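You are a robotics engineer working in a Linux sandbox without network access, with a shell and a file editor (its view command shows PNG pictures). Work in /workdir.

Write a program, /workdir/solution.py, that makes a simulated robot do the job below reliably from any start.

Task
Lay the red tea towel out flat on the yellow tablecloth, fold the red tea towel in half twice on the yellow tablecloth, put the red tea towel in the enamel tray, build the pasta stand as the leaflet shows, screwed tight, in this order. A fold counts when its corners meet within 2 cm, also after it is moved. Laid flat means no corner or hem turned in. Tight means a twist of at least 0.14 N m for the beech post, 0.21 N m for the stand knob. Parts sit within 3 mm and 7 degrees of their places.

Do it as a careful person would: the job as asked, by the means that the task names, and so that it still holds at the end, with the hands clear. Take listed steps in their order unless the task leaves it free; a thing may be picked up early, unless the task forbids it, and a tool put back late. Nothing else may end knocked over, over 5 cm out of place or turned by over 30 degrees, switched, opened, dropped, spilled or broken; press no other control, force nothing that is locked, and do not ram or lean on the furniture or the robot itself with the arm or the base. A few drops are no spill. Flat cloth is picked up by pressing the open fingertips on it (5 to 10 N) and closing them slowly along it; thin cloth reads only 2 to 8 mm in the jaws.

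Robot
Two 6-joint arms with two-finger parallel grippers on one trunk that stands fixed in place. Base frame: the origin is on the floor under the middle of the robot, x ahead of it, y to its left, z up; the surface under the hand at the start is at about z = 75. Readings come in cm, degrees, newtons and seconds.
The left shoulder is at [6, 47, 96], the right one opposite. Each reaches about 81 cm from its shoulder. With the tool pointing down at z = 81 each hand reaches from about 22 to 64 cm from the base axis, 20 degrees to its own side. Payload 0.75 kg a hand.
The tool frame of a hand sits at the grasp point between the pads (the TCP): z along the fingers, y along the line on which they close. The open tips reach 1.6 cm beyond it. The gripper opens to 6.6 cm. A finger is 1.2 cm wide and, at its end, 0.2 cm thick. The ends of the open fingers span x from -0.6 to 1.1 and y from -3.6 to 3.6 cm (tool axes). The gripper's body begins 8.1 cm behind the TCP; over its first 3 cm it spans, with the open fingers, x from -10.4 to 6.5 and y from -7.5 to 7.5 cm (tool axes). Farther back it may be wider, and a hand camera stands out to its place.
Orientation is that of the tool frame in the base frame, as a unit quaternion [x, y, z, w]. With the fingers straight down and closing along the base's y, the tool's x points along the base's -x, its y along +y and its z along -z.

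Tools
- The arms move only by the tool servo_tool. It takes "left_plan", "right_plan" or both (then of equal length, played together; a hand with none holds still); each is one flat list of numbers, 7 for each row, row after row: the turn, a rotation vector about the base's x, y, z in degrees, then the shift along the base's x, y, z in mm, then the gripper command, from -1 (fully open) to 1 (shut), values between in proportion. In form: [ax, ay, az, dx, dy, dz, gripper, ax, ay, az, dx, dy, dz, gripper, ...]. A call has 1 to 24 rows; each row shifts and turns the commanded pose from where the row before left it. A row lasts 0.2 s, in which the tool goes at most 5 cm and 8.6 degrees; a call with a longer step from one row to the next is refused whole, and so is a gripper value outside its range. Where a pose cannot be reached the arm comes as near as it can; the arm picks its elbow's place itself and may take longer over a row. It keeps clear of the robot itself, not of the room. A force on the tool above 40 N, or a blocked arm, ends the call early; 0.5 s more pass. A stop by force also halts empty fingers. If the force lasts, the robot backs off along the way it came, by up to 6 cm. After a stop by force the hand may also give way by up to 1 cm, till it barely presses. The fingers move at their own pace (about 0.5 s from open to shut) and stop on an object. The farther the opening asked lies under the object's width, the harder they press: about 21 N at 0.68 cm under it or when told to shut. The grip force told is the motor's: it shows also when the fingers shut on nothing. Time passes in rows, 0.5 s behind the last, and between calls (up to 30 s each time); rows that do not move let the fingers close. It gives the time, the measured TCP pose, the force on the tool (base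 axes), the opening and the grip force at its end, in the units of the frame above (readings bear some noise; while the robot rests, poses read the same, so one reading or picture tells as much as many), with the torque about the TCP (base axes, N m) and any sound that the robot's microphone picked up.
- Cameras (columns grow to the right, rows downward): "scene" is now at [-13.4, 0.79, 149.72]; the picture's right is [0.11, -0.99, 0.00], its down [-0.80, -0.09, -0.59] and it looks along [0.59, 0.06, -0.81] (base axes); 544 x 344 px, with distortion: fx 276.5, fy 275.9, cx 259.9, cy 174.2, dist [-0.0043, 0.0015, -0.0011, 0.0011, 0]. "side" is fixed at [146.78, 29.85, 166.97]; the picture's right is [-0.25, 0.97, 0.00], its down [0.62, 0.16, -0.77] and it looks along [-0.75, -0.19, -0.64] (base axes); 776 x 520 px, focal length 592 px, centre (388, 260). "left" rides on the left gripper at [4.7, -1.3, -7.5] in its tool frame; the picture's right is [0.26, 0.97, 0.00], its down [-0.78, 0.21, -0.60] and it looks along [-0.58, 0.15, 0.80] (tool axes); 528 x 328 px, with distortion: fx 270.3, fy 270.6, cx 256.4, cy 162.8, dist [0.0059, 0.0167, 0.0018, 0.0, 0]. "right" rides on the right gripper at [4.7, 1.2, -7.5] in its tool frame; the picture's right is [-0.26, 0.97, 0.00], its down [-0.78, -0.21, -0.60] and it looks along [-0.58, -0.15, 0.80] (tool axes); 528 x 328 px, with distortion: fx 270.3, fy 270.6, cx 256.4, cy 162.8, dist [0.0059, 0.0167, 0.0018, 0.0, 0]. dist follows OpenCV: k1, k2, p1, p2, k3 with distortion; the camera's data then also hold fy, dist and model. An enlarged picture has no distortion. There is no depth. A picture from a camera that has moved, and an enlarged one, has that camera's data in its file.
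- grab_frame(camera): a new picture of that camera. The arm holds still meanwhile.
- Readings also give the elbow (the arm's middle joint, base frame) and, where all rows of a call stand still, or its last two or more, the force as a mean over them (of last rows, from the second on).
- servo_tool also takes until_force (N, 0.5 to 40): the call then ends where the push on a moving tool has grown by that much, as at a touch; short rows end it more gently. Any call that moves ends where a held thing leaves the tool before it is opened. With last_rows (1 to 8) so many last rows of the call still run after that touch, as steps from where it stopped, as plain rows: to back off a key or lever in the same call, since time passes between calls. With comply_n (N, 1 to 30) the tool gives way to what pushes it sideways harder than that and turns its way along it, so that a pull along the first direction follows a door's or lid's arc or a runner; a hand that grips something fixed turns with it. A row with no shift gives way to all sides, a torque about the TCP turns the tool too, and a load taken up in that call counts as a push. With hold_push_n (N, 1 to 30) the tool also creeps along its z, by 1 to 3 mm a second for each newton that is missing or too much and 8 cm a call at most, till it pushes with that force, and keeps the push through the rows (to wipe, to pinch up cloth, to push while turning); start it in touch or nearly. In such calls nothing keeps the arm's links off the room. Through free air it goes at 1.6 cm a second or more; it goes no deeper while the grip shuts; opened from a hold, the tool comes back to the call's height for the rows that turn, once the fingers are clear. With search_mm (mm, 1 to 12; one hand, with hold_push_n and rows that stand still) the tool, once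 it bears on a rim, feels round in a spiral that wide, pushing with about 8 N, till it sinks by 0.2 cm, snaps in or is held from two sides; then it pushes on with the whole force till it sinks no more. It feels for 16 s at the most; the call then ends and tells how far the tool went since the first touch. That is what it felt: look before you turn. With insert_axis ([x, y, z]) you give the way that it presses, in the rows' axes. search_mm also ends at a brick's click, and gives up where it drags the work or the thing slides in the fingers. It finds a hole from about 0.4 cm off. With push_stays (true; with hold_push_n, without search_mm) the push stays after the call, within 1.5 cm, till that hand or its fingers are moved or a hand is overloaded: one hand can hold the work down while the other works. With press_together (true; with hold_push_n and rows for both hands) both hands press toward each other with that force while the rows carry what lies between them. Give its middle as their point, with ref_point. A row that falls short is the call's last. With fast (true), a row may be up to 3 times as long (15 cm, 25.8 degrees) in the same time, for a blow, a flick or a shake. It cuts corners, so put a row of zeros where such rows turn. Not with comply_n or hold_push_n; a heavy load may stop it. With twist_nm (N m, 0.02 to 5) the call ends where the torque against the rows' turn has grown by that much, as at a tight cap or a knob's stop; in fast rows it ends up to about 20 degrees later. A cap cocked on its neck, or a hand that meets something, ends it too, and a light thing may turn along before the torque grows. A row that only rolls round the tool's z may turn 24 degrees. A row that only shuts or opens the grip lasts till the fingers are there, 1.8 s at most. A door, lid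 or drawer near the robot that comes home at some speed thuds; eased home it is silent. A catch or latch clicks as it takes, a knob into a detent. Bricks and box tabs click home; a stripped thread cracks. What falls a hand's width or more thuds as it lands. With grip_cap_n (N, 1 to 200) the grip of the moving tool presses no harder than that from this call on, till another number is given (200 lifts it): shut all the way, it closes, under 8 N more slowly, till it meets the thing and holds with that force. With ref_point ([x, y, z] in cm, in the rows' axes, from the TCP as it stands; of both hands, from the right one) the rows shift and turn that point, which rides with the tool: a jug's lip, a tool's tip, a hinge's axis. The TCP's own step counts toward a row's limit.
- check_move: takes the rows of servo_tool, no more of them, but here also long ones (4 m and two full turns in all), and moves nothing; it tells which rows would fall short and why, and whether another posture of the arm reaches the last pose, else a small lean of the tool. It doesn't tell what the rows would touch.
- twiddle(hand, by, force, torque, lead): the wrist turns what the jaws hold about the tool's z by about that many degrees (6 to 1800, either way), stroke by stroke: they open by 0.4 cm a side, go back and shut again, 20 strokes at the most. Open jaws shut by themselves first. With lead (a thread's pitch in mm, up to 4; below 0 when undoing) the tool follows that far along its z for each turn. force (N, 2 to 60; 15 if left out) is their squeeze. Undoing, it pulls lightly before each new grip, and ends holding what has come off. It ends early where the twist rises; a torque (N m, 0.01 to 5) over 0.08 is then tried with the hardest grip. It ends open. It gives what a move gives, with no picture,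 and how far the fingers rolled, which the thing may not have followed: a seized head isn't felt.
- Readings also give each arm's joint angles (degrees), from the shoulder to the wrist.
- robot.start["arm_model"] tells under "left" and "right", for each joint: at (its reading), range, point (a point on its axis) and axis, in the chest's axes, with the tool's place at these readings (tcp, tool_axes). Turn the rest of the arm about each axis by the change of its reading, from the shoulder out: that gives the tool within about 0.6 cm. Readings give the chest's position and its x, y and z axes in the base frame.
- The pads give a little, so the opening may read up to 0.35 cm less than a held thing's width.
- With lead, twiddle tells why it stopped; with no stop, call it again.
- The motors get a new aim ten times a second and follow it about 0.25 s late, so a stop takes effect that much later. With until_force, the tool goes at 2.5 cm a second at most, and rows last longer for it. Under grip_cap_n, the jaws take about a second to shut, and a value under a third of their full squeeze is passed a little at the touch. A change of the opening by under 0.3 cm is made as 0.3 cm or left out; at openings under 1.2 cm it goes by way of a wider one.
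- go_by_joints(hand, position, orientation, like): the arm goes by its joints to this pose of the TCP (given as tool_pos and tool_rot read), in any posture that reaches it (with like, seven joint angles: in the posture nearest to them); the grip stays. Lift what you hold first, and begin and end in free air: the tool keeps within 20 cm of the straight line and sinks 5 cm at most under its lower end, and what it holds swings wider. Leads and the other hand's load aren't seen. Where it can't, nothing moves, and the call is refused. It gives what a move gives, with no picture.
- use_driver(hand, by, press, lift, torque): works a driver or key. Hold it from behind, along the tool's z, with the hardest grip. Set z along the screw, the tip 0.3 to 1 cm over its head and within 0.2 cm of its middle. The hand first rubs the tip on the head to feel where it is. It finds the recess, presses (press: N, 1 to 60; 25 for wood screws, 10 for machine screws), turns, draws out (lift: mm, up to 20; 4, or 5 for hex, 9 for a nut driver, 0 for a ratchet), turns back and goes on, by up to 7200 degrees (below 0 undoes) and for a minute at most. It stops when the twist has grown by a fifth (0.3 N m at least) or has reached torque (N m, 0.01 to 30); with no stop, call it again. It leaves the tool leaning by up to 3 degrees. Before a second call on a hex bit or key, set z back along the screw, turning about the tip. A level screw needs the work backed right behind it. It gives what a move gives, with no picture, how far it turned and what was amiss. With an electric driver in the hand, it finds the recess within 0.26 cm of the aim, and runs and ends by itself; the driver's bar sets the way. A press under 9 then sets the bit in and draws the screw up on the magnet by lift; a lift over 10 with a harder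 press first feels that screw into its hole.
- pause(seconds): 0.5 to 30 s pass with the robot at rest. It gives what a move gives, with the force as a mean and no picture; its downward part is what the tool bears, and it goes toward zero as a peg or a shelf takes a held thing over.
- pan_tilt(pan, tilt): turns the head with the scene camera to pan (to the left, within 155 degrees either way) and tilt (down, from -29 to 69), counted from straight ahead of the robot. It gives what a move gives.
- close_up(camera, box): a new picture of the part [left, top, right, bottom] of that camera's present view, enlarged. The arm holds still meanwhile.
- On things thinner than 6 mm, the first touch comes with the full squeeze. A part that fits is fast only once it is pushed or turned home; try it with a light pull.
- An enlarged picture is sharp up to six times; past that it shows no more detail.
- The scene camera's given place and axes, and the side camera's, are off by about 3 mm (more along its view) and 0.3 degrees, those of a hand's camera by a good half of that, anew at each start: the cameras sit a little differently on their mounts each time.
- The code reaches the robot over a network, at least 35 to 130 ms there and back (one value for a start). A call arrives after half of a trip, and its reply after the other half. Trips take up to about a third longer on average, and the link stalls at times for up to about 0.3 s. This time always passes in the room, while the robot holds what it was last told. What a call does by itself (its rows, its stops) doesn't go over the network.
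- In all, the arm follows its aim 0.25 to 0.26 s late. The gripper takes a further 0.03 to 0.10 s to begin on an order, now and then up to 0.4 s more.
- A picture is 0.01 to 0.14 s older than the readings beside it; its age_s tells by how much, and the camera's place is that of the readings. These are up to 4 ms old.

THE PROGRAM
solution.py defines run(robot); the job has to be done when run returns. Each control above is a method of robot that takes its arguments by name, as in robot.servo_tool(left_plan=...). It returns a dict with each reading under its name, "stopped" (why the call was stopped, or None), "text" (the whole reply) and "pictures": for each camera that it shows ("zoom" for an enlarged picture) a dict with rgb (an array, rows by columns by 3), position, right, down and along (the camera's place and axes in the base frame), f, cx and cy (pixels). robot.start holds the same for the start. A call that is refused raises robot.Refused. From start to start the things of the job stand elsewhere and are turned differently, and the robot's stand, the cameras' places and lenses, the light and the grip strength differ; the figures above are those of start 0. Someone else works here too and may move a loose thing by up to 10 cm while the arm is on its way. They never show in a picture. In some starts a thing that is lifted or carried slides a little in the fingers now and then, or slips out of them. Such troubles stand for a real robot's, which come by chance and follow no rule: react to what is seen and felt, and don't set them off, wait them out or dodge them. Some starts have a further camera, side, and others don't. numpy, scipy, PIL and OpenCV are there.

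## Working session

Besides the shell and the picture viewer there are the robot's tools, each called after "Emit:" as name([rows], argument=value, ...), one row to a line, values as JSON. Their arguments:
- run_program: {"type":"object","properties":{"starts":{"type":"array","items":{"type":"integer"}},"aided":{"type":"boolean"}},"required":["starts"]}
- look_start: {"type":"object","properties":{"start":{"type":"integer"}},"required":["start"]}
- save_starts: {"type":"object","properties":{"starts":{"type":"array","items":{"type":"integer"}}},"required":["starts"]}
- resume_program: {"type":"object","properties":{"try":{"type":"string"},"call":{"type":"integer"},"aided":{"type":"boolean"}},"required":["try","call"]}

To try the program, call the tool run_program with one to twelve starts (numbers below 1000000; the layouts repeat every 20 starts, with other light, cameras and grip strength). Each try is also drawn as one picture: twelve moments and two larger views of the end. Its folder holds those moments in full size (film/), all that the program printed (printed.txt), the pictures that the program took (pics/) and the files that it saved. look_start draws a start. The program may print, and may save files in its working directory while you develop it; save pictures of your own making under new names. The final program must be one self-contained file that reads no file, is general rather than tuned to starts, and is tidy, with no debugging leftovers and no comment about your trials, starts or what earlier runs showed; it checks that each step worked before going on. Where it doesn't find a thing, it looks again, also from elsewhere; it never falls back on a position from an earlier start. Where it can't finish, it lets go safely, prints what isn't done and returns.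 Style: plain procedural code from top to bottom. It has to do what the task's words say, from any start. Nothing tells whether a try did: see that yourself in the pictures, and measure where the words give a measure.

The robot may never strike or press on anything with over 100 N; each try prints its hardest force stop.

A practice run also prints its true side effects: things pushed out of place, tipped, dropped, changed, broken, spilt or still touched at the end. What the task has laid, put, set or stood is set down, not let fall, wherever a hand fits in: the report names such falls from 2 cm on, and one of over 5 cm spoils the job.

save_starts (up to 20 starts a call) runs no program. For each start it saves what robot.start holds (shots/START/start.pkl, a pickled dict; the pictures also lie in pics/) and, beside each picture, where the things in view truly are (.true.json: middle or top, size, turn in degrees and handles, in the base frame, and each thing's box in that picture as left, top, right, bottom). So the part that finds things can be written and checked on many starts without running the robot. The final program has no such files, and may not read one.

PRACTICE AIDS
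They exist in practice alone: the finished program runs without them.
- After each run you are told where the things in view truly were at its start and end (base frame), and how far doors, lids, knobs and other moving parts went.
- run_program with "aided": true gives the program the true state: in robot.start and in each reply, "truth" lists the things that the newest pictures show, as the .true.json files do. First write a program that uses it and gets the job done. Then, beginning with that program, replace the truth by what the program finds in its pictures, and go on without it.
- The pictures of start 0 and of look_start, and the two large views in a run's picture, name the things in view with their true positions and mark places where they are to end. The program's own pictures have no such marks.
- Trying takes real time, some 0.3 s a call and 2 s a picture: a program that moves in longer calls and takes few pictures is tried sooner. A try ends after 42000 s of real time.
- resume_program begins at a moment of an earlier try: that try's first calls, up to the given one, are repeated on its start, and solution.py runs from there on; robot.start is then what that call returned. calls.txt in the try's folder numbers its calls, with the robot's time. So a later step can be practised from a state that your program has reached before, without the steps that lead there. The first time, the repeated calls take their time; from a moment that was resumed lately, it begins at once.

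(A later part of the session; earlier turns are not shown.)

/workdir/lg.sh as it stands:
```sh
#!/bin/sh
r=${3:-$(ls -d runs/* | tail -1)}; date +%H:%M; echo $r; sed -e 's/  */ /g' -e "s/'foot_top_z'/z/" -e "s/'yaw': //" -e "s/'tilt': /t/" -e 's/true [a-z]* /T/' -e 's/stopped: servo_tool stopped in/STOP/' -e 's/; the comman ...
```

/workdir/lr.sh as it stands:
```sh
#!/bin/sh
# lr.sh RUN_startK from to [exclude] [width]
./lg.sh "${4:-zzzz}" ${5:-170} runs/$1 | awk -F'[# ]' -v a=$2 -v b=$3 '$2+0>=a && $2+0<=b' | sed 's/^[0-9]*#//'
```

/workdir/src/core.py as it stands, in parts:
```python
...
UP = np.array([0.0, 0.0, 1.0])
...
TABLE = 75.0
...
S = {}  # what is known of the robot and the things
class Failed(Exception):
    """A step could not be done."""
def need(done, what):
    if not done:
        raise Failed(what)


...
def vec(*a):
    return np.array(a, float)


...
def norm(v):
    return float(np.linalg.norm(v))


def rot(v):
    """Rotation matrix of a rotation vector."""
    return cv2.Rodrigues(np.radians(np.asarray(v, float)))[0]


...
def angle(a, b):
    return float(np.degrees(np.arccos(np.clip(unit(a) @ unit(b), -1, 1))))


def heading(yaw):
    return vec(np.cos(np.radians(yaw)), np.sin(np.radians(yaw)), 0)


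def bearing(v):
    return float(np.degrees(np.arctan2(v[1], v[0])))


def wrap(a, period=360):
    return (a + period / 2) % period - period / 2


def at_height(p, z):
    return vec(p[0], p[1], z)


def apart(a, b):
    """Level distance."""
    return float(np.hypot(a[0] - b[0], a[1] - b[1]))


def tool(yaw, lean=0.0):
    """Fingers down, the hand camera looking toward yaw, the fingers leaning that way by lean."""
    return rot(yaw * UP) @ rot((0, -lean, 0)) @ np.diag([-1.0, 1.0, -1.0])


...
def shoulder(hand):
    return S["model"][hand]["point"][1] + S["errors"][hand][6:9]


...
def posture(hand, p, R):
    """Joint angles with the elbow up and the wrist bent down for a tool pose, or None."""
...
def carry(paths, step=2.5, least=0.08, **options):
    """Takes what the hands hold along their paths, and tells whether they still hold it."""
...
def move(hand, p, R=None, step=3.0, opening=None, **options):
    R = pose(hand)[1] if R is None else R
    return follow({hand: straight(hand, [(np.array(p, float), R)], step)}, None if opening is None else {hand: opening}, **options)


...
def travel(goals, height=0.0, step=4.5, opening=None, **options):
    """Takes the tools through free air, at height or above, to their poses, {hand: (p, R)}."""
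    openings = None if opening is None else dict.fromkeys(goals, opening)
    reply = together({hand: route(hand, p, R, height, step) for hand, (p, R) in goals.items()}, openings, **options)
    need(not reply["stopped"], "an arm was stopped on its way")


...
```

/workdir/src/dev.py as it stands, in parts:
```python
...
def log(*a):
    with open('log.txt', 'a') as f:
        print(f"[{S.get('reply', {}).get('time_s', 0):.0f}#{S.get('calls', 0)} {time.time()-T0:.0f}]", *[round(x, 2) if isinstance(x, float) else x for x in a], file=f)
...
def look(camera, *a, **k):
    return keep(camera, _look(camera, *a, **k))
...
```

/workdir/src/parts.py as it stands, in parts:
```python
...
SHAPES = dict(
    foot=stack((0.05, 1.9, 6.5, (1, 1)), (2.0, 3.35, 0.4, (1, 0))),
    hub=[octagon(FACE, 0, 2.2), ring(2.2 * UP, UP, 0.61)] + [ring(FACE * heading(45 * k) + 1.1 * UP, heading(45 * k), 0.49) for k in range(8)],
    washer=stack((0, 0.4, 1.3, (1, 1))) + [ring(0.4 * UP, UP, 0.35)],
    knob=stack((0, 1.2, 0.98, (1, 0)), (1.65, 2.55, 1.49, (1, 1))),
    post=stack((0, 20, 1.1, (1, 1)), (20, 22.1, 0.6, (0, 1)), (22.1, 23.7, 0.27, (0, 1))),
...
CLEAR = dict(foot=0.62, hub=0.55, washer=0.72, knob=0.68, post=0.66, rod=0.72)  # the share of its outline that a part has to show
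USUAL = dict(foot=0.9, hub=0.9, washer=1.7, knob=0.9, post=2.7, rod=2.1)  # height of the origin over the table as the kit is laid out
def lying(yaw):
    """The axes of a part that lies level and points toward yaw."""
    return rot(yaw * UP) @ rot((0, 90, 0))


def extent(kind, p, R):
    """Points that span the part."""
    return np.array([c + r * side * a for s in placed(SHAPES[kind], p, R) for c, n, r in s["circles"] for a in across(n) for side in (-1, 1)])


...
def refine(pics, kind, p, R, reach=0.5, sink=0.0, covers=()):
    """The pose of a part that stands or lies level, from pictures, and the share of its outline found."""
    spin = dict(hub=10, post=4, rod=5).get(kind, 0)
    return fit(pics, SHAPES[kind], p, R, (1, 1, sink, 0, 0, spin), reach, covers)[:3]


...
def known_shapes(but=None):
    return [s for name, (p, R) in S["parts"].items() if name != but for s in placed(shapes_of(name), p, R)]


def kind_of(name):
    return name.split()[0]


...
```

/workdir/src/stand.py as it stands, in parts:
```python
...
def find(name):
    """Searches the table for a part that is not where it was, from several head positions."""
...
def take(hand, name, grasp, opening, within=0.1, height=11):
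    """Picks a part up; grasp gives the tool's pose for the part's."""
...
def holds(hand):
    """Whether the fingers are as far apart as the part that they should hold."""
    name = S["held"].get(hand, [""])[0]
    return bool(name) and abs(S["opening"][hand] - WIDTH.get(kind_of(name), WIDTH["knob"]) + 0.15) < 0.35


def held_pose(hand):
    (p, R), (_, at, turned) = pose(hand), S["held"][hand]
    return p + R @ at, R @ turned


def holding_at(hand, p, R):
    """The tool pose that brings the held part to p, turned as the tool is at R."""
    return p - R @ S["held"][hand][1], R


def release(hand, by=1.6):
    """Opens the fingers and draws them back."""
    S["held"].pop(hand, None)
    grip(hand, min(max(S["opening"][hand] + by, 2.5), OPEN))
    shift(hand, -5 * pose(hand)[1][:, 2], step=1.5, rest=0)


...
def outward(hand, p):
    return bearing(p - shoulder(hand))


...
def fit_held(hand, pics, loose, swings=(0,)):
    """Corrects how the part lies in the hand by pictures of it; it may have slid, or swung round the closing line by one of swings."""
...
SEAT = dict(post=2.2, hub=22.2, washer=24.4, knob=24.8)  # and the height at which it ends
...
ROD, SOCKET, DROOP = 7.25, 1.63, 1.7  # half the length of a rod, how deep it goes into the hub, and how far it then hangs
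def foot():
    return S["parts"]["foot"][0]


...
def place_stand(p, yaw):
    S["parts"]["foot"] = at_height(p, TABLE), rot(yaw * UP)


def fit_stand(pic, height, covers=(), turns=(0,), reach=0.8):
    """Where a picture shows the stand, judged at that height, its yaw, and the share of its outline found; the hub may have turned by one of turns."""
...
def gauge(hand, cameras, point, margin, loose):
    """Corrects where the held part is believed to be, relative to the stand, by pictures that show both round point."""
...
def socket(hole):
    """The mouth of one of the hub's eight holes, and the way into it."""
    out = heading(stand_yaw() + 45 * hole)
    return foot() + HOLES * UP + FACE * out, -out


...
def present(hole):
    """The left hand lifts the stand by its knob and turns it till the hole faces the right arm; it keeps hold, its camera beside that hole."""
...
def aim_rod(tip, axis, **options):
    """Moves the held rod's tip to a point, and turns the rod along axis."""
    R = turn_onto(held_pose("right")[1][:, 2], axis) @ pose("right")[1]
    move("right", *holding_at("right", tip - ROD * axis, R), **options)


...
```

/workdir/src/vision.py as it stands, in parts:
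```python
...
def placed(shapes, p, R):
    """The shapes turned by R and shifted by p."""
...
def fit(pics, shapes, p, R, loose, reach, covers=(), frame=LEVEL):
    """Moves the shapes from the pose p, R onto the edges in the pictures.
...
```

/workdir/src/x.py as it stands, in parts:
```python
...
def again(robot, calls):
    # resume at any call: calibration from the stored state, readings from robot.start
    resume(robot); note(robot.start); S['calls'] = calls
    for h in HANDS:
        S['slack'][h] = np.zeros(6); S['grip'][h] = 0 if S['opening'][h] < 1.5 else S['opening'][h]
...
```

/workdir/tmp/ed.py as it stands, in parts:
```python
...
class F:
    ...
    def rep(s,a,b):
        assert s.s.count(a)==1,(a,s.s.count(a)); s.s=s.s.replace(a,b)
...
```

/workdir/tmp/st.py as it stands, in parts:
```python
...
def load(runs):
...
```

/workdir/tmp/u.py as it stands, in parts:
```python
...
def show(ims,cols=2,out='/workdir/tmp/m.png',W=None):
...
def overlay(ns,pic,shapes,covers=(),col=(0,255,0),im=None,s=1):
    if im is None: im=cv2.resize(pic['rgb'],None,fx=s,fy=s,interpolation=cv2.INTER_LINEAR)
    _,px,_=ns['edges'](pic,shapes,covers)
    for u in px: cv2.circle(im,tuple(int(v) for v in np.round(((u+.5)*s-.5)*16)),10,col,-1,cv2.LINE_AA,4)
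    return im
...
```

```bash
cd /workdir && cat tmp/vv.py; cat tmp/u.py | head -70; ls runs/148_start126 | grep "pic_082[0-6]"; ls runs/148_start127 | grep "pic_077[0-2]"; ls runs/148_start140 | grep "pic_06[01]"; ./lr.sh 148_start140 600 611 zzz 170;  ./lr.sh 148_start141 370 460 'stand \|roll -\|bear' 170 | head -50
```

```text
# vv.py COLS W run:pattern ... : raw pictures of several runs
import sys,pickle,glob,numpy as np,cv2,os
os.path.exists("/workdir/tmp/m.png") and os.remove("/workdir/tmp/m.png")
cols,W=int(sys.argv[1]),int(sys.argv[2]);ims=[]
for a in sys.argv[3:]:
    r,n,*sl=a.split(':',2);fs=sorted(glob.glob(f'/workdir/runs/{r}*/pic_*{n}.pkl'))
    for f in eval(f"fs[{sl[0]}]") if sl else fs:
        p=pickle.load(open(f,'rb'));p=p['rgb'] if isinstance(p,dict) else p
        im=cv2.resize(np.ascontiguousarray(p[...,::-1]).astype(np.uint8),(W,int(W*.64)),interpolation=cv2.INTER_AREA);cv2.putText(im,r+' '+os.path.basename(f)[4:-4],(4,14),0,.5,(255,0,0));ims.append(im)
while len(ims)%cols: ims.append(ims[0]*0)
cv2.imwrite('/workdir/tmp/m.png',np.vstack([np.hstack(ims[i:i+cols]) for i in range(0,len(ims),cols)]))
import json,pickle,numpy as np,cv2,glob,os
from PIL import Image
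def load(p):
    p=p[:-4] if p.endswith('.png') else p
    c=json.load(open(p+'.json'))
    for k in('position','right','down','along','dist'):
        if k in c:c[k]=np.array(c[k],float)
    c['rgb']=np.array(Image.open(p+'.png').convert('RGB'))
    return c
def proj(c,P):
    P=np.asarray(P,float);d=P-c['position']
    z=d@c['along'];x=d@c['right']/z;y=d@c['down']/z
    if 'dist' in c:
        k1,k2,p1,p2,k3=c['dist'];r2=x*x+y*y;s=1+k1*r2+k2*r2**2+k3*r2**3
        x,y=x*s+2*p1*x*y+p2*(r2+2*x*x),y*s+p1*(r2+2*y*y)+2*p2*x*y
    return np.stack([c['cx']+c['f']*x,c['cy']+c.get('fy',c['f'])*y],-1)
def top(c,x0,x1,y0,y1,z,s):
    X,Y=np.meshgrid(np.arange(x1,x0,-1/s),np.arange(y1,y0,-1/s),indexing='ij')
    uv=proj(c,np.stack([X,Y,np.full_like(X,z)],-1)).astype(np.float32)
    return cv2.remap(c['rgb'],uv[...,0]-.5,uv[...,1]-.5,cv2.INTER_LINEAR)
def grid(im,x0,x1,y0,y1,s,step=10):
    im=im.copy()
    for x in range(int(np.ceil(x0/step))*step,int(x1),step):
        r=int((x1-x)*s);cv2.line(im,(0,r),(im.shape[1],r),(0,120,255),1);cv2.putText(im,str(x),(2,r-2),0,.4,(0,0,255),1)
    for y in range(int(np.ceil(y0/step))*step,int(y1),step):
        r=int((y1-y)*s);cv2.line(im,(r,0),(r,im.shape[0]),(0,120,255),1);cv2.putText(im,str(y),(r+2,12),0,.4,(0,0,255),1)
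    return im
def show(ims,cols=2,out='/workdir/tmp/m.png',W=None):
    if W: ims=[cv2.resize(i,(W,int(i.shape[0]*W/i.shape[1])),interpolation=cv2.INTER_AREA if W<i.shape[1] else cv2.INTER_LINEAR) for i in ims]
    H=max(i.shape[0] for i in ims);W=max(i.shape[1] for i in ims)
    rows=(len(ims)+cols-1)//cols
    M=np.zeros((H*rows,W*cols,3),np.uint8)
    for k,i in enumerate(ims):
        if i.ndim==2:i=np.dstack([i]*3)
        M[(k//cols)*H:(k//cols)*H+i.shape[0],(k%cols)*W:(k%cols)*W+i.shape[1]]=i
    Image.fromarray(M).save(out)
def lib(*files):
    ns={}
    for f in files: exec(compile(open(f'/workdir/src/{f}.py').read(),f,'exec'),ns)
    return ns
def overlay(ns,pic,shapes,covers=(),col=(0,255,0),im=None,s=1):
    if im is None: im=cv2.resize(pic['rgb'],None,fx=s,fy=s,interpolation=cv2.INTER_LINEAR)
    _,px,_=ns['edges'](pic,shapes,covers)
    for u in px: cv2.circle(im,tuple(int(v) for v in np.round(((u+.5)*s-.5)*16)),10,col,-1,cv2.LINE_AA,4)
    return im
def fit_params(ns,pics,fn,x0,sig,widths=(6,4,3,2,2,1.5),covers=None):
    """fn(x,k)->shapes for picture k"""
    from scipy.optimize import least_squares
    x=np.array(x0,float);sig=np.array(sig,float)
    def raw(pic,shapes):
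        h=ns['hidden'];ins=ns['inside']
        ns['hidden']=lambda p,e,s:np.zeros(len(p),bool);ns['inside']=lambda pic,px,m=0:np.ones(len(px),bool)
        q={k:v for k,v in pic.items() if k!='blind'}
        r=ns['edges'](q,shapes);ns['hidden']=h;ns['inside']=ins
        return r
    for w in widths:
        A=[];b=[];W=[]
        for k,pic in enumerate(pics):
            sh=fn(x,k);P,px,n=ns['edges'](pic,sh,covers[k] if covers else ())
            if len(P)<3: continue
            off=np.arange(-2*w,2*w+.01,.25)
            st,sl=ns['edge_strength'](pic,px[:,None]+off[:,None]*n[:,None],n[:,None])
            sl=cv2.GaussianBlur(sl,(7,1),1.5)
            pk=(sl>=np.roll(sl,1,1))&(sl>=np.roll(sl,-1,1));pk[:,[0,-1]]=0
            bi=np.argmax(pk*st*np.exp(-.5*(off/w)**2),1);g=off[bi];wt=(pk*st)[np.arange(len(P)),bi]**2/(1+(2*g/w)**2)
            from scipy.spatial import cKDTree
            J=np.zeros((len(P),len(x)))
            for j in range(len(x)):
                d=np.zeros(len(x));d[j]=sig[j]*.002
                P2,px2,_=raw(pic,fn(x+d,k));dist,i=cKDTree(P2).query(P)
pic_0824_scene.pkl
pic_0826_scene.pkl
pic_0771_right.pkl
pic_0600_scene.pkl
pic_0601_right.pkl
pic_0602_left.pkl
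pic_0604_scene.pkl
pic_0605_right.pkl
pic_0606_left.pkl
pic_0610_scene.pkl
pic_0612_scene.pkl
pic_0613_scene.pkl
pic_0614_scene.pkl
pic_0615_scene.pkl
pic_0616_scene.pkl
pic_0617_scene.pkl
pic_0618_scene.pkl
pic_0619_scene.pkl
600 stand None [-0. -0. -0.39] 38.74 0.23 0.94
601 stand right [-0.22 0.22 -0.22] 39.05 0.05 0.95
602 stand left [-0.26 -0.05 -0.12] 38.95 0.24 0.94
602 held washer [-0.02 0.02 26.09] by [0.02 0.02 0.] at [0. -0.14 1.78] axis [0. 0. -1.] tilt 0.4 0.87
603 down left [42.2 20.3 100.4] t-0.44 o2.39 F[6.7 -4.1 2.9] right [34.6 6.9 98.6] t0.44 o6.6 F[-3.5 -7.3 -0.4]
604 stand None [0.01 0.01 -0.4] 38.82 0.26 0.94
605 stand right [-0.23 0.21 -0.22] 39.04 0.05 0.94
606 stand left [-0.27 -0.04 -0.09] 38.92 0.21 0.87
606 held washer [-0.03 0.01 25.2] by [-0. -0.01 -0.03] at [-0. -0.15 1.75] axis [0. -0. -1.] tilt 0.46 0.84
606 Twasher [43.2 21.05 100.4] {-5.0, t1, z: [100.2, 100.6]}
607 home left [42.1 20.3 99.5] t-0.39 o2.39 F[5.3 -2.1 9.] right [34.6 6.9 98.6] t0.44 o6.6 F[-3.1 -7.7 -0.7]
610 stand None [0.05 -0.02 -0.44] 38.92 0.34 0.95
610 seated washer [0. -0. 1.06] 0.95 0.17
610 AGAIN the washer is not seated
370 STOP row 15 (left hand): the torque grew by the amount asked
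370 roll 36 20.49 [0.02, -0.25, -0.05] [-1.8 -0.9 6.1] [47.47 18.88 96.03] [0.11 0.06 0.] 2.05
370 Tpost [48.3 19.85 89.1] {88.0, t0, z: [77.2, 100.9]}
370 checkpoint tight
376 spot hub [34. 4.79 75.9] [-0.09 0.06 -0.] [0. -0. -0.12] 0.88
382 take hub [0.03 -0.17 0.] [-0.47 -0.08 0.04] [-0.78 0.84 1.11] 5.8
387 held hub [0.37 -0.93 25.94] by [0.21 -0.03 0.19] at [0.38 -0.03 2.19] axis [-0. -0.01 -1.] tilt 0.64 0.72
392 held hub [-0.13 0.02 24.46] by [0.09 0.1 0.] at [0.47 0.06 2.19] axis [-0.01 -0.01 -1.] tilt 0.55 0.78
397 held hub [-0.04 0.01 24.56] by [-0.02 0.01 0.01] at [0.45 0.07 2.2] axis [0. -0.01 -1.] tilt 0.46 0.76
398 down left [47.3 19.2 99.9] t-1.80 o5.82 F[7. -7.6 5.] right [38.9 6.2 97.6] t0.41 o6.6 F[-3. -3.7 -0.4]
401 held hub [-0.01 -0.02 24.36] by [0.02 0.01 -0.04] at [0.47 0.08 2.16] axis [-0.01 -0.01 -1.] tilt 1.1 0.76
401 Thub [48.6 20.15 100.4] {-51.0, t1, z: [99.3, 101.6]}
408 held hub [-0.02 -0.01 24.6] by [-0.02 -0.03 0.06] at [0.45 0.04 2.21] axis [-0. -0.01 -1.] tilt 0.45 0.77
409 down left [47.5 19. 100.] t-1.30 o5.82 F[5.9 -6.5 6.] right [38.9 6.2 97.6] t0.41 o6.6 F[-1.8 -3.9 1.1]
412 held hub [0.15 -0.2 24.36] by [0.01 0.02 -0.01] at [0.46 0.06 2.2] axis [-0. -0.01 -1.] tilt 0.7 0.78
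412 Thub [48.7 19.95 100.4] {-51.0, t1, z: [99.3, 101.6]}
418 held hub [0.07 0. 24.61] by [-0.12 0.04 0.01] at [0.34 0.09 2.21] axis [-0. -0.01 -1.] tilt 0.19 0.79
427 held hub [0.07 -0.07 24.55] by [0.06 -0.09 -0.01] at [0.4 -0. 2.21] axis [-0. -0.01 -1.] tilt 0.51 0.75
432 held hub [0. -0.03 24.56] by [0.02 0.05 -0.] at [0.42 0.05 2.2] axis [0. -0.01 -1.] tilt 0.59 0.76
433 down left [47.3 19.2 99.9] t-1.87 o5.82 F[6.5 -6.4 5.1] right [38.9 6.2 97.6] t0.41 o6.6 F[-2.9 -4. 0.3]
436 held hub [-0.04 -0.02 24.35] by [0.07 0.03 -0.01] at [0.49 0.07 2.19] axis [-0.01 -0.01 -1.] tilt 1.19 0.77
436 Thub [48.5 20.15 100.4] {-51.0, t1, z: [99.2, 101.6]}
442 held hub [-0.01 -0.02 24.67] by [-0.06 -0.01 0.03] at [0.43 0.07 2.22] axis [-0. -0.01 -1.] tilt 0.17 0.76
443 down left [47.3 19.1 99.9] t-1.10 o5.82 F[6.3 -6.6 5.2] right [38.9 6.2 97.6] t0.41 o6.6 F[-3.2 -3.5 -0.7]
446 held hub [0. -0.08 24.35] by [0.03 0. -0.03] at [0.47 0.07 2.19] axis [-0.01 -0.01 -1.] tilt 0.55 0.76
446 Thub [48.6 20.15 100.4] {-51.0, t1, z: [99.3, 101.6]}
452 held hub [-0. -0.02 24.52] by [-0.03 0.03 0.03] at [0.44 0.1 2.22] axis [-0. -0.01 -1.] tilt 0.23 0.75
453 down left [47.3 19.2 99.9] t-0.99 o5.82 F[7.8 -8.1 4.7] right [38.9 6.2 97.6] t0.41 o6.6 F[-2.4 -2.9 0.6]
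456 held hub [-0.03 -0.04 24.35] by [0.04 -0.03 -0.04] at [0.49 0.07 2.18] axis [-0.01 -0.01 -1.] tilt 0.37 0.75
456 Thub [48.6 20.15 100.4] {-51.0, t1, z: [99.3, 101.6]}
457 AGAIN the hub does not go on
```

```bash
cd /workdir && python3 tmp/vv.py 3 440 148_start126:0826_scene 148_start127:0771_right 148_start140:0610_scene 148_start141:0395_scene 148_start141:0396_right 148_start141:0397_left
```

```text
(no output)
```

View /workdir/tmp/m.png

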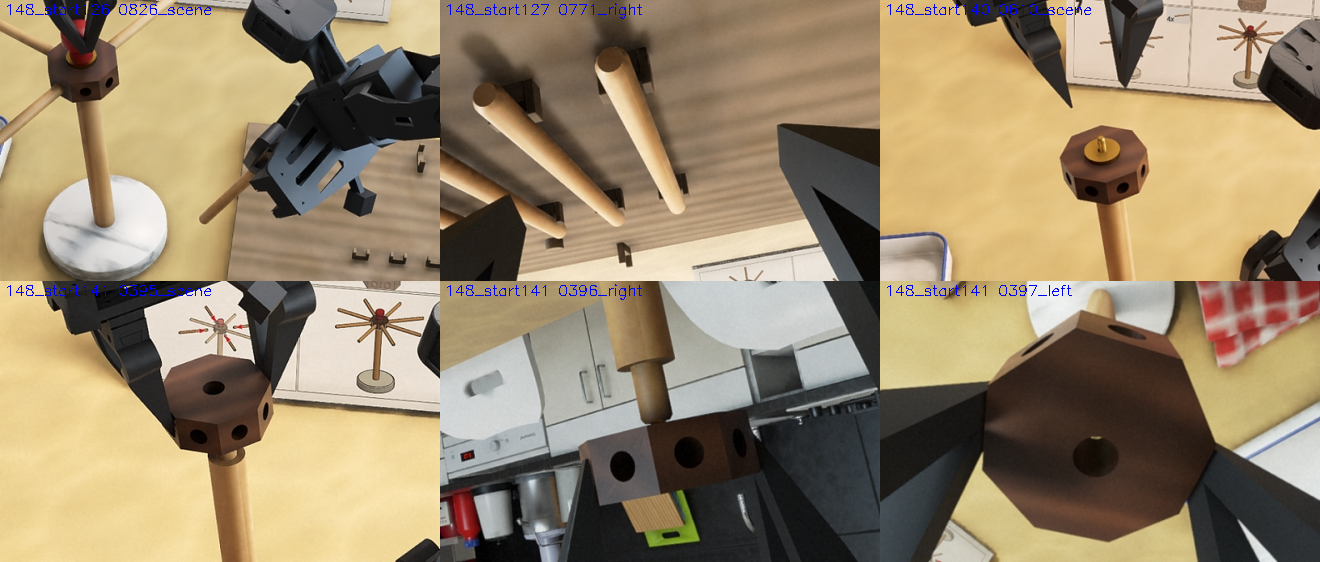

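```bash
cd /workdir && cat > tmp/L.py <<'E'
import sys,pickle,glob,numpy as np,cv2
sys.path.append('/workdir/tmp'); import u
ns=u.lib('core','vision','parts','cloth','towel','stand'); ns['log']=lambda *a:None
np.set_printoptions(precision=2,suppress=True,linewidth=200)
globals().update({k:v for k,v in ns.items() if not k.startswith('__')})
def state(run,cp):
    S.clear(); S.update(pickle.load(open(f'/workdir/runs/{run}/cp_{cp}.pkl','rb')))
def picture(run,name):
    return pickle.load(open(sorted(glob.glob(f'/workdir/runs/{run}/pic_{name}*.pkl'))[0],'rb'))
E
cat > tmp/a1.py <<'E'
from L import *
state('148_start127','screwed'); pic=picture('148_start127','0771')
p,R=S['parts']['rod 7']; print(S['errors'])
ims=[]
for sink in (0,0.3):
    q,A,s=refine([pic],'rod',p,R,0.8,sink,covers=known_shapes('rod 7')); print(q,s)
    ims.append(u.overlay(ns,pic,placed(SHAPES['rod'],q,A)))
u.show(ims,2,W=660)
E
cd tmp && python3 a1.py
```

```text
{'left': array([ 0.62, -0.35,  0.09, -0.88, -2.07, -1.42, -0.39, -0.13, -0.1 ,  0.55, -0.18, -0.01,  0.09, -0.21]), 'right': array([ 0.24, -0.01, -0.05, -0.9 , -1.9 ,  0.94, -0.81,  0.06, -0.26, -0.08, -0.12, -0.08,  0.28, -0.15])}
[35.9  -3.09 77.1 ] 0.46994535519125685
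[36.   -3.09 77.04] 0.453551912568306
```

View /workdir/tmp/m.png

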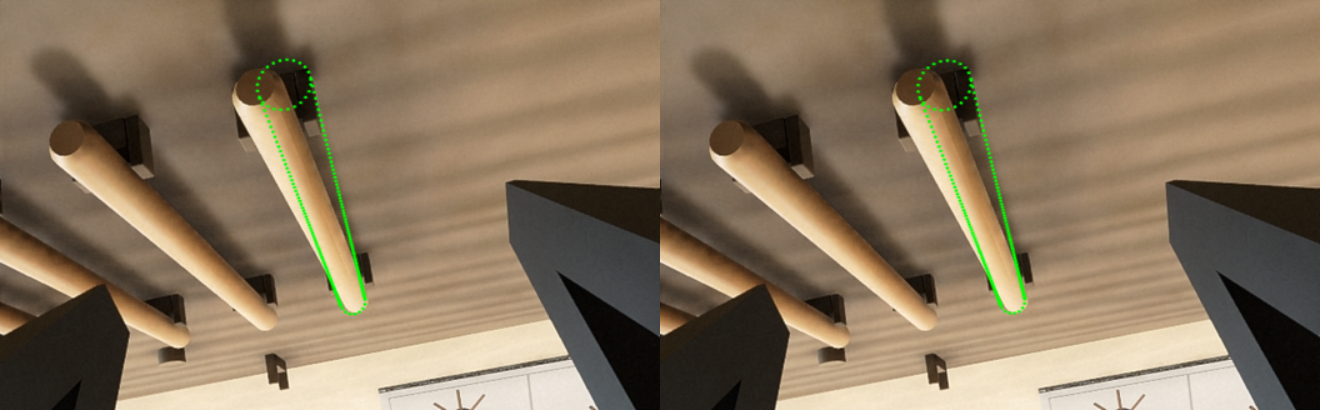

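```bash
cd /workdir && cat tmp/ed.py && cat tmp/d1.py && cat > tmp/e.py <<'E'
import sys; sys.path.append('tmp'); from ed import F
with F('stand') as f:
    f.rep('''    fits = []
    for start in (eye + (p - eye) * (z - eye[2]) / (p[2] - eye[2]) for z in levels):
        for turn in (0, 15, -15) if kind == "hub" else (0,):
            seen, axes, share = refine([pic], kind, start, rot(turn * UP) @ R, 0.8, covers=known_shapes(name))
            fits.append((share - 0.2 * norm(seen - start), share, seen, axes))
    _, share, seen, axes = max(fits, key=lambda f: f[0])
''','''    fits, covers = [], known_shapes(name)
    for off in (0.4 * np.sqrt(k) * heading(137.5 * k) for k in range(13)):
        for start in (eye + (p - eye) * (z - eye[2]) / (p[2] - eye[2]) for z in levels):
            for turn in (0, 15, -15) if kind == "hub" else (0,):
                seen, axes, share = refine([pic], kind, start + off, rot(turn * UP) @ R, 0.8 - 0.5 * bool(off.any()), covers=covers)
                fits.append((share - 0.15 * norm(seen - start), share, seen, axes))
        _, share, seen, axes = max(fits, key=lambda f: f[0])
        if share > CLEAR[kind] + 0.1:
            break
''')
    f.rep('''    seen, _, share = fit_stand(pic, SEAT[name], placed(SHAPES[name], p, S["parts"]["foot"][1]), reach=1.2)
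    seen += SEAT[name] * UP
    fits = [fit([pic], SHAPES[name], seen + up * UP, S["parts"]["foot"][1], (0.04, 0.04, 0.4, 0.3, 0.3, 4), 0.2, known_shapes()) for up in (0, 0.5, 1)]
    at, _, found, _ = max(fits, key=lambda f: f[2])
    log('seated', name, at - seen, share, found)
    return at[2] - seen[2] < 0.3 and found > 0.5 * CLEAR[name]
''','''    pic["eye"] = pic["eye"] + foot() - fit_stand(pic, SEAT[name], placed(SHAPES[name], p, S["parts"]["foot"][1]), reach=1.2)[0]
    fits = [fit([pic], SHAPES[name], p + up * UP, S["parts"]["foot"][1], (0.04, 0.04, 0.4, 0.3, 0.3, 4), 0.2, known_shapes()) for up in (0, 0.5, 1)]
    at, _, found, _ = max(fits, key=lambda f: f[2])
    log('seated', name, at - p, found)
    return at[2] - p[2] < 0.3 and found > 0.5 * CLEAR[name]
''')
    f.rep('''        gauge("left", ("scene", "right", "left"), foot()''','''        gauge("left", ("scene", "right", "left")[:2 if name == "hub" else 3], foot()''')
    f.rep('''        kept = off if depth > -0.1 else (off @ side) * side * (abs(off @ side) < 0.04)
        step = 0.7 if 0.3 < depth < SOCKET - 0.6 else 0.35
        aim_rod(mouth + (depth + step) * inward + kept, inward if depth < -1 and angle(axis, inward) > 0.8 else axis, step=0.8, rest=0)
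''','''        kept, step = off * (depth > -0.1), 0.7 if 0.3 < depth < SOCKET - 0.6 else 0.35
        by_wrist = rot(2.3 * ((kept - off) @ side) * UP) @ axis  # the wrist steers more finely than the shoulder
        aim_rod(mouth + (depth + step) * inward + kept, inward if depth < -1.4 and angle(by_wrist, inward) > 1 else by_wrist, step=0.8, rest=0)
''')
E
python3 tmp/e.py; for s in 120 122 124 125 126 127 129 140; do ./lr.sh 148_start$s 0 2000 | grep "held hub\|Thub\|Tpost" | tail -4 | cut -c1-100; done
```

```text
import re
class F:
    def __init__(s,p): s.p='/workdir/src/'+p+'.py'; s.s=open(s.p).read()
    def __enter__(s): return s
    def __exit__(s,t,*a):
        if t is None: open(s.p,'w').write(s.s)
    def rep(s,a,b):
        assert s.s.count(a)==1,(a,s.s.count(a)); s.s=s.s.replace(a,b)
    def fn(s,name,new):
        m=re.search(r'^def '+name+r'\(.*?(?=\n\n\n|\n?\Z)',s.s,re.S|re.M)
        s.s=s.s[:m.start()]+new.strip('\n')+s.s[m.end():] if new.strip() else s.s[:m.start()]+s.s[m.end()+3:]
exec(open('/workdir/tmp/dry.py').read())
VERB=1;run(R);print(S['q'])
407 held hub [0.45 -0.54 26.1] by [0.02 -0.18 -0.03] at [0.21 -0.18 1.94] axis [-0. -0. -1.] tilt 0.
412 held hub [-0.01 0.01 24.71] by [-0.05 -0.01 0.03] at [0.17 -0.19 1.97] axis [-0. 0. -1.] tilt 0.
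416 held hub [0.05 -0.02 23.73] by [0. 0.02 -0.02] at [0.17 -0.17 1.95] axis [0. 0. -1.] tilt 0.36 0
416 Thub [42.8 19.75 99.8] {-50.0, t0, z: [98.7, 101.0]}
578 held hub [0.44 -0.12 26.5] by [-0.12 0.02 -0.06] at [0.12 0.02 2.] axis [-0. 0.01 -1.] tilt 0.25
584 held hub [-0.02 -0.05 24.62] by [0.07 -0.04 -0.] at [0.18 -0.02 2.] axis [-0.01 0.01 -1.] tilt 0
588 held hub [-0.01 -0.06 23.97] by [-0.12 -0.04 0.01] at [0.06 -0.06 2.01] axis [-0. 0.01 -1.] tilt
588 Thub [41.6 20.25 100.] {-51.0, t0, z: [98.9, 101.2]}
529 held hub [0.05 -0.06 24.71] by [0. -0.04 -0.] at [0.01 -0.09 2.02] axis [0.01 -0.01 -1.] tilt 0.
533 held hub [-0.01 -0.02 24.67] by [0.01 0.01 0.] at [0.03 -0.08 2.02] axis [0.01 -0.01 -1.] tilt 0
537 held hub [-0.03 0.03 23.63] by [0.01 0.05 -0.] at [0.04 -0.03 2.02] axis [0.02 -0.01 -1.] tilt 0
537 Thub [42.5 19.85 99.7] {-50.0, t0, z: [98.6, 100.8]}
452 held hub [0.51 -0.78 26.15] by [-0.09 -0.05 -0.01] at [0.18 -0.05 2.08] axis [-0.01 -0. -1.] til
461 held hub [0.03 -0.02 24.69] by [0.02 -0.02 -0.01] at [0.2 -0.07 2.08] axis [-0.01 0. -1.] tilt 0
465 held hub [0.03 -0.01 23.61] by [-0.2 -0.08 0.04] at [0. -0.15 2.12] axis [-0.01 -0. -1.] tilt 0.
465 Thub [42.1 21.55 99.7] {-49.0, t1, z: [98.5, 100.8]}
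465 held hub [0.36 -0.57 25.98] by [-0.15 -0.12 0.11] at [-0. -0.12 2.1] axis [-0.02 0. -1.] tilt 0.
470 held hub [-0.01 -0.06 24.74] by [0.08 -0.06 -0.02] at [0.07 -0.17 2.08] axis [-0.02 -0. -1.] til
474 held hub [0.01 0.07 23.5] by [-0.04 0.13 0.03] at [0.03 -0.04 2.11] axis [-0.02 -0. -1.] tilt 0.
474 Thub [41.7 20.15 99.6] {-50.0, t1, z: [98.4, 100.8]}
557 held hub [0.3 -0.67 26.35] by [-0.03 0.01 0.11] at [0.16 0.01 2.03] axis [-0.01 -0.01 -1.] tilt 
561 held hub [-0.04 -0. 24.66] by [0.05 0.03 -0.05] at [0.21 0.04 1.98] axis [-0.02 -0.01 -1.] tilt 
565 held hub [0.03 0.09 23.32] by [-0.06 0.1 0.04] at [0.15 0.13 2.02] axis [-0.01 -0.02 -1.] tilt 0
565 Thub [41.4 20.05 99.4] {-50.0, t0, z: [98.3, 100.5]}
435 held hub [0.02 -0.15 24.46] by [0.04 -0.19 0.] at [-0.16 -0.2 2.07] axis [-0.01 0.01 -1.] tilt 0
443 held hub [0. 0.24 24.71] by [-0.05 0.21 0.02] at [-0.21 0.01 2.08] axis [-0.01 0. -1.] tilt 0.61
447 held hub [0.02 0.21 23.71] by [0.39 0.17 0.01] at [0.18 0.17 2.1] axis [-0.02 0. -1.] tilt 0.48 
447 Thub [41.3 21.35 99.9] {-51.0, t2, z: [98.7, 101.0]}
551 Thub [43.3 21.15 100.4] {-51.0, t0, z: [99.3, 101.5]}
558 held hub [0.05 -0.04 24.52] by [-0.03 0.01 0.02] at [0.3 -0.05 2.07] axis [-0.01 -0.01 -1.] tilt
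562 held hub [-0.04 0. 23.71] by [0.01 0.02 -0.] at [0.31 -0.03 2.07] axis [-0. -0.01 -1.] tilt 0.34
562 Thub [43.2 21.05 99.8] {-51.0, t0, z: [98.7, 100.9]}
```

```bash
cd /workdir/tmp && cat > a2.py <<'E'
from L import *
for run,n in ((141,399),(141,434),(141,454),(140,549),(140,560),(129,445),(120,414),(122,586),(124,535),(125,463),(126,472),(127,563)):
    run=f'148_start{run}'; out=[]
    for cams in (2,3):
        state(run,'tight'); p,R=foot()+24.2*UP,rot(-50*UP)
        for it in range(2):
            pics=[];sh=[]
            for k in range(cams):
                pic=picture(run,'%04d'%(n+k))
                q,yaw,share=fit_stand(pic,24.35,placed(SHAPES['hub'],p,R)); sh.append(round(share,2))
                place_stand(foot() if pics else q,yaw); pics.append(dict(pic,eye=pic['eye']+foot()-q))
            for reach in (0.7,0.3): p,R,s,_=fit(pics,SHAPES['hub'],p,R,(.3,.3,.3,1,1,4),reach,known_shapes())
        out+=[p-foot(),round(s,2),sh]
    print(run,n,*out)
E
python3 a2.py
```

```text
148_start141 399 [ 0.21  0.29 24.38] 0.9 [0.81, 0.95] [-0.02 -0.02 24.36] 0.75 [0.81, 0.95, 1.0]
148_start141 434 [ 0.18  0.32 24.38] 0.88 [0.8, 0.94] [-0.07 -0.01 24.35] 0.74 [0.79, 0.95, 1.0]
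148_start141 454 [ 0.21  0.28 24.37] 0.89 [0.84, 0.94] [-0.04 -0.04 24.35] 0.74 [0.82, 0.94, 1.0]
148_start140 549 [ 0.08  0.12 24.3 ] 0.96 [0.93, 0.83] [ 0.08  0.03 24.31] 0.92 [0.93, 0.86, 1.0]
148_start140 560 [ 0.03  0.13 23.71] 0.9 [0.95, 0.9] [-0.07  0.04 23.71] 0.84 [0.95, 0.9, 1.0]
148_start129 445 [-0.05  0.05 23.72] 0.89 [0.96, 0.92] [ 0.02  0.19 23.71] 0.81 [0.95, 0.92, 0.83]
148_start120 414 [ 0.03  0.08 23.73] 0.79 [1.0, 0.91] [ 0.08 -0.04 23.73] 0.72 [1.0, 0.91, 1.0]
148_start122 586 [ 0.12  0.03 23.99] 0.84 [0.97, 0.93] [ 0.   -0.05 23.97] 0.93 [1.0, 0.93, 1.0]
148_start124 535 [-0.    0.03 23.64] 0.92 [0.96, 0.94] [-0.1  -0.01 23.63] 0.87 [0.96, 0.95, 0.64]
148_start125 463 [ 0.09  0.07 23.61] 0.83 [0.88, 0.83] [ 0.1   0.13 23.6 ] 0.87 [0.89, 0.84, 0.92]
148_start126 472 [ 0.08  0.1  23.48] 0.91 [0.71, 0.9] [ 0.01  0.08 23.5 ] 0.96 [0.67, 0.91, 0.9]
148_start127 563 [ 0.02  0.04 23.32] 0.66 [0.74, 0.87] [ 0.23  0.28 23.32] 0.73 [0.82, 0.88, 0.89]
```

```bash
cd /workdir && cat tmp/dry.py && cat > tmp/e.py <<'E'
import sys; sys.path.append('tmp'); from ed import F
with F('stand') as f:
    f.fn('fetch_rod','''
def rod_grasp(p, R, lean=SLANT, back=3.5):
    """The tool pose that holds a lying rod that far behind its middle."""
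    axes, low = tool(bearing(R[:, 2]), lean), p[2] < TABLE + USUAL["rod"] - 0.3
    return p - back * R[:, 2] - axes @ (vec(0.35 + lean / 170, 0, 1.25) if low else vec(0.3, 0, 0.9)), axes


def take_rod(name):
    """The right hand takes a rod by its back end with slanted fingers; a stray one in whatever way keeps the hand clear of the robot and the stand."""
    (p, R), back = S["parts"][name], 3.5 - np.random.uniform(0, 2) * (name in S["strays"])
    yaw = wrap(bearing(R[:, 2]) - outward("right", p), 180) + outward("right", p)
    for lean, turn in ((lean, turn) for lean in (SLANT, 20, 0) for turn in (0, 180)):
        at, axes = rod_grasp(p, lying(yaw + turn), lean, back)
        body = at + axes @ vec(6, 0, -9)
        if name not in S["strays"] or body[0] > shoulder("right")[0] + 15 and apart(at - 15 * axes[:, 2], foot()) > 19 and posture("right", at, axes) is not None:
            S["parts"][name] = p, lying(yaw + turn)
            return take("right", name, lambda p, R: rod_grasp(p, R, lean, back), 2.8, 0.15)
    raise Failed("a rod lies out of reach")


def lay_rod_down():
    """Lays the held rod on the board in an arc round its tip, which levels it however it hangs in the fingers."""
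    way = outward("right", S["spare"])
    arc = [(S["spare"] + (7 - 11 * heading(a)[0]) * heading(way) + (1.8 + 11 * heading(a)[1]) * UP, tool(way, 35 + a / 4)) for a in range(80, -1, -20)]
    move("right", at_height(S["site"], TABLE + 14) - 26 * heading(outward("right", S["site"])), arc[0][1], rest=0)
    carry({"right": arc}, 1.5)
    release("right")


def fetch_rod(hole):
    """The right hand brings the rod that lies nearest to the stand before a hole; one that sits badly in the fingers is laid down again."""
    if not holds("right"):
        present(hole)
        rods = [name for name in S["parts"] if kind_of(name) == "rod"]
        name = min(rods, key=lambda name: (name not in S["strays"], apart(S["parts"][name][0], foot())), default="rod")
        if name not in S["parts"]:
            find(name)
        take_rod(name)
    (mouth, inward), name = socket(hole), S["held"]["right"][0]
    travel({"right": (mouth - (ROD + 8.4) * inward + 0.9 * UP, tool(bearing(inward), SLANT))}, TABLE + 16, 4)
    seen = see_held("right", ["scene"], (0.4, 0.1, 0.3, 0.5, 4, 0.5), (0, 8, -8, 16, -16))
    if holds("right") and not (seen and angle(held_pose("right")[1][:, 2], inward) < 16):
        lay_rod_down()
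        find(name)
    need(holds("right"), "a rod has slipped in the fingers")
''')
    f.rep('''    if not holds("right"):
        present(hole)
        fetch_rod()
    mouth, inward = socket(hole)
    travel({"right": holding_at("right", mouth - (ROD + 4.5) * inward, tool(bearing(inward), 43))}, TABLE + 16, 4)
    see_held("right", ["scene"], (0.4, 0.1, 0.3, 0.5, 4, 0.5), (0, 8, -8, 16, -16, 24, -24, 32, -32))
''','''    fetch_rod(hole)
    mouth, inward = socket(hole)
''')
    f.rep('R = tool(bearing(inward), 43)','R = tool(bearing(inward), SLANT)')
    f.rep('''how far it then hangs
''','''how far it then hangs
SLANT = 43  # how far the fingers lean that hold a rod
''')
    f.fn('see_held','''
def see_held(hand, cameras, loose, swings):
    """Looks how the part lies in the hand, and tells whether it is seen there."""
    points = extent(kind_of(S["held"][hand][0]), *held_pose(hand))
    return holds(hand) and fit_held(hand, [look(camera, points, 1.5 + 0.2 * max(swings)) for camera in cameras], loose, swings)
''')
E
python3 tmp/e.py; for s in 120 122 124 125 126 127 129 140 141; do ./lr.sh 148_start$s 0 2000 | grep "held post" | head -3 | cut -c1-130; done
```

```text
# dry run of solution.py against a kinematic stand-in (reach check only)
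import sys,pickle,numpy as np,os
os.chdir('/tmp');ns={};exec(compile(open('/workdir/solution.py').read(),'s','exec'),ns)
st=pickle.load(open('/workdir/shots/0/start.pkl','rb'))
class R: start=st
ns['setup'](R);ns['mount_cameras'](st)
S=ns['S'];old=pickle.load(open('/workdir/runs/011_start0/cp_cal.pkl','rb'))
for k in ('errors','mount','parts'): S[k]=old[k]
VERB=1
def follow_(ways,openings=None,rest=1,free=True,**o):
    S['grip'].update(openings or {})
    for h,w in ways.items():
        w=np.array([S['q'][h],*w]);S['q'][h]=w[-1];S['aim'][h]=ns['forward'](h,w[-1])[1]
        if len(w)>4 and VERB:print(sys._getframe(2).f_code.co_name,h,len(w),'maxstep',abs(np.diff(w,axis=0)).max().round(0),'lo',w.min(0).round(0),'hi',w.max(0).round(0),ns['tips'](h).round(1))
    return dict(stopped=None)
ns['follow']=follow_
for k in ('log','hs','sz','sv','tp','checkpoint','text','text2','bias'): ns[k]=lambda *a,**k:None
ns['look']=lambda *a,**k:dict(S['lens']['scene'])
for k in ('spot','see_held','gauge','spot_stand','seated'): ns[k]=lambda *a,**k:True
ns['fit_stand']=lambda *a,**k:(ns['foot'](),ns['stand_yaw'](),1)
def see_rods_():
    c=-np.ones(8);c[S['filled']]=1
    if 'right' not in S['held']: c[:]=np.where(c>0,1,0.01)
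    return c,np.zeros(8)
ns['see_rods']=see_rods_
ns['building_site']=lambda:np.array([43,20.5,75.])
ns['call']=lambda *a,**k:dict(stopped=None)
def roll_(hand,by,*a,**k):
    S['q'][hand]=S['q'][hand]-np.r_[np.zeros(5),by];assert abs(S['q'][hand][5])<175,S['q'];print('roll',round(by),S['q'][hand][5].round());return by,'twist_nm' in k
ns['roll']=roll_
def wind_(hand,j): S['q'][hand]=np.r_[S['q'][hand][:5],j]
ns['wind_to']=wind_
def grip_(hand,o,**k):
    who=sys._getframe(1)
    if who.f_code.co_name=='regrip' and o==0: S['opening'][hand]=ns['WIDTH'][who.f_locals['name']]-.15
    else: S['opening'][hand]=ns['WIDTH'][ns['kind_of'](S['held'][hand][0])]-.15 if hand in S['held'] and o==0 else max(o,3)
    return S['opening'][hand]
ns['grip']=grip_
globals().update(ns)
304 held post [-9.56 -20.69 13.1] by [-0.24 -0.03 -0.04] at [7.2 -0.03 0.47] axis [-1. -0. -0.01] tilt 48.14 0.76
307 held post [-9.62 -20.38 12.86] by [-0.01 0.21 0.34] at [7.18 0.18 0.82] axis [-1. -0.01 -0.01] tilt 48.4 0.69
324 held post [-0.44 0.49 4.79] by [-0.17 -0.19 -0.03] at [-0.06 -0.07 18.98] axis [0. -0. -1.] tilt 1.87 0.98
392 held post [-7.49 -21.08 12.86] by [-0.05 -0.08 0.2] at [7.42 -0.08 0.68] axis [-1. 0. 0.02] tilt 49.66 0.72
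395 held post [-7.69 -21.04 12.98] by [-0.02 0.2 -0.09] at [7.4 0.12 0.59] axis [-1. 0.01 0.01] tilt 49.22 0.8
412 held post [-0.78 0.7 5.] by [0.31 0.22 0.05] at [0.54 0.32 18.96] axis [-0.02 -0.01 -1.] tilt 2.09 0.98
399 held post [-8.35 -21.16 13.3] by [-0.16 -0.12 0.14] at [7.29 -0.12 0.56] axis [-1. -0. -0.01] tilt 48.18 0.73
402 held post [-8.53 -21.08 13.35] by [-0.03 0.19 -0.04] at [7.26 0.07 0.51] axis [-1. -0. -0.01] tilt 48.23 0.72
420 held post [-0.5 0.43 5.08] by [0.09 0.04 -0.06] at [-0.11 0. 18.89] axis [0.01 0.01 -1.] tilt 1.59 0.98
352 held post [-7.76 -21.29 12.93] by [-0.1 -0.08 -0.16] at [7.37 -0.08 0.36] axis [-1. -0. 0.02] tilt 49.57 0.74
355 held post [-7.88 -21.27 12.96] by [-0.03 0.11 -0.02] at [7.34 0.03 0.34] axis [-1. -0. 0.01] tilt 49.47 0.86
368 held post [-0.52 0.93 5.11] by [0.14 0.23 -0.05] at [0.26 0.26 18.86] axis [-0. -0.01 -1.] tilt 2.98 0.97
368 held post [-8.26 -20.75 12.94] by [-0.07 0.06 -0.1] at [7.3 0.06 0.47] axis [-1. -0.01 -0.] tilt 48.47 0.74
371 held post [-8.24 -20.68 12.86] by [-0.01 -0.04 0.1] at [7.29 0.02 0.57] axis [-1. 0. -0.01] tilt 47.96 0.83
383 held post [-0.32 0.59 4.87] by [0.03 0.03 0.07] at [0.21 -0.05 18.97] axis [-0.01 0. -1.] tilt 2.07 0.92
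447 held post [-8.86 -21.27 12.86] by [-0.09 -0.05 0.01] at [7.35 -0.05 0.5] axis [-1. -0. 0.01] tilt 49.5 0.75
450 held post [-9.01 -21.28 13.] by [-0.04 0.17 -0.15] at [7.3 0.12 0.34] axis [-1. -0.01 0.02] tilt 50.03 0.57
468 held post [-0.52 0.53 5.18] by [0.03 0.07 0.11] at [-0.2 -0. 19.02] axis [0.03 0. -1.] tilt 2.08 0.98
314 held post [-7.67 -21.18 13.68] by [-0.07 0.02 -0.02] at [7.4 0.02 0.47] axis [-1. -0. 0.01] tilt 49.21 0.72
317 held post [-7.68 -21.14 13.65] by [-0.01 0.02 0.05] at [7.39 0.04 0.52] axis [-1. -0. 0.] tilt 48.97 0.64
329 held post [-0.39 0.57 5.43] by [0.12 0.16 -0.07] at [0.21 0.09 18.82] axis [0.01 0. -1.] tilt 2.02 0.99
409 held post [-9.51 -20.78 13.25] by [-0.21 0.05 -0.2] at [7.24 0.05 0.33] axis [-1. -0.01 0.] tilt 48.99 0.69
412 held post [-9.48 -20.69 13.22] by [-0.06 0.01 0.09] at [7.18 0.06 0.42] axis [-1. -0. -0.01] tilt 48.26 0.76
424 held post [-0.45 0.84 5.49] by [0.02 -0.06 -0.15] at [0.21 -0.08 18.72] axis [-0.01 -0. -1.] tilt 2.09 0.98
288 held post [-16.74 -20.86 13.14] by [-0.2 -0.05 0.] at [7.33 -0.05 0.47] axis [-1. -0. 0.02] tilt 49.92 0.74
291 held post [-17.25 -20.43 12.92] by [0.07 0.64 0.25] at [7.4 0.59 0.73] axis [-1. -0.02 -0.01] tilt 48.28 0.66
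303 held post [0.35 0.38 5.15] by [-0.41 -0.42 0.26] at [-0.22 -0.3 19.2] axis [0.01 0.01 -1.] tilt 1.85 0.8
```

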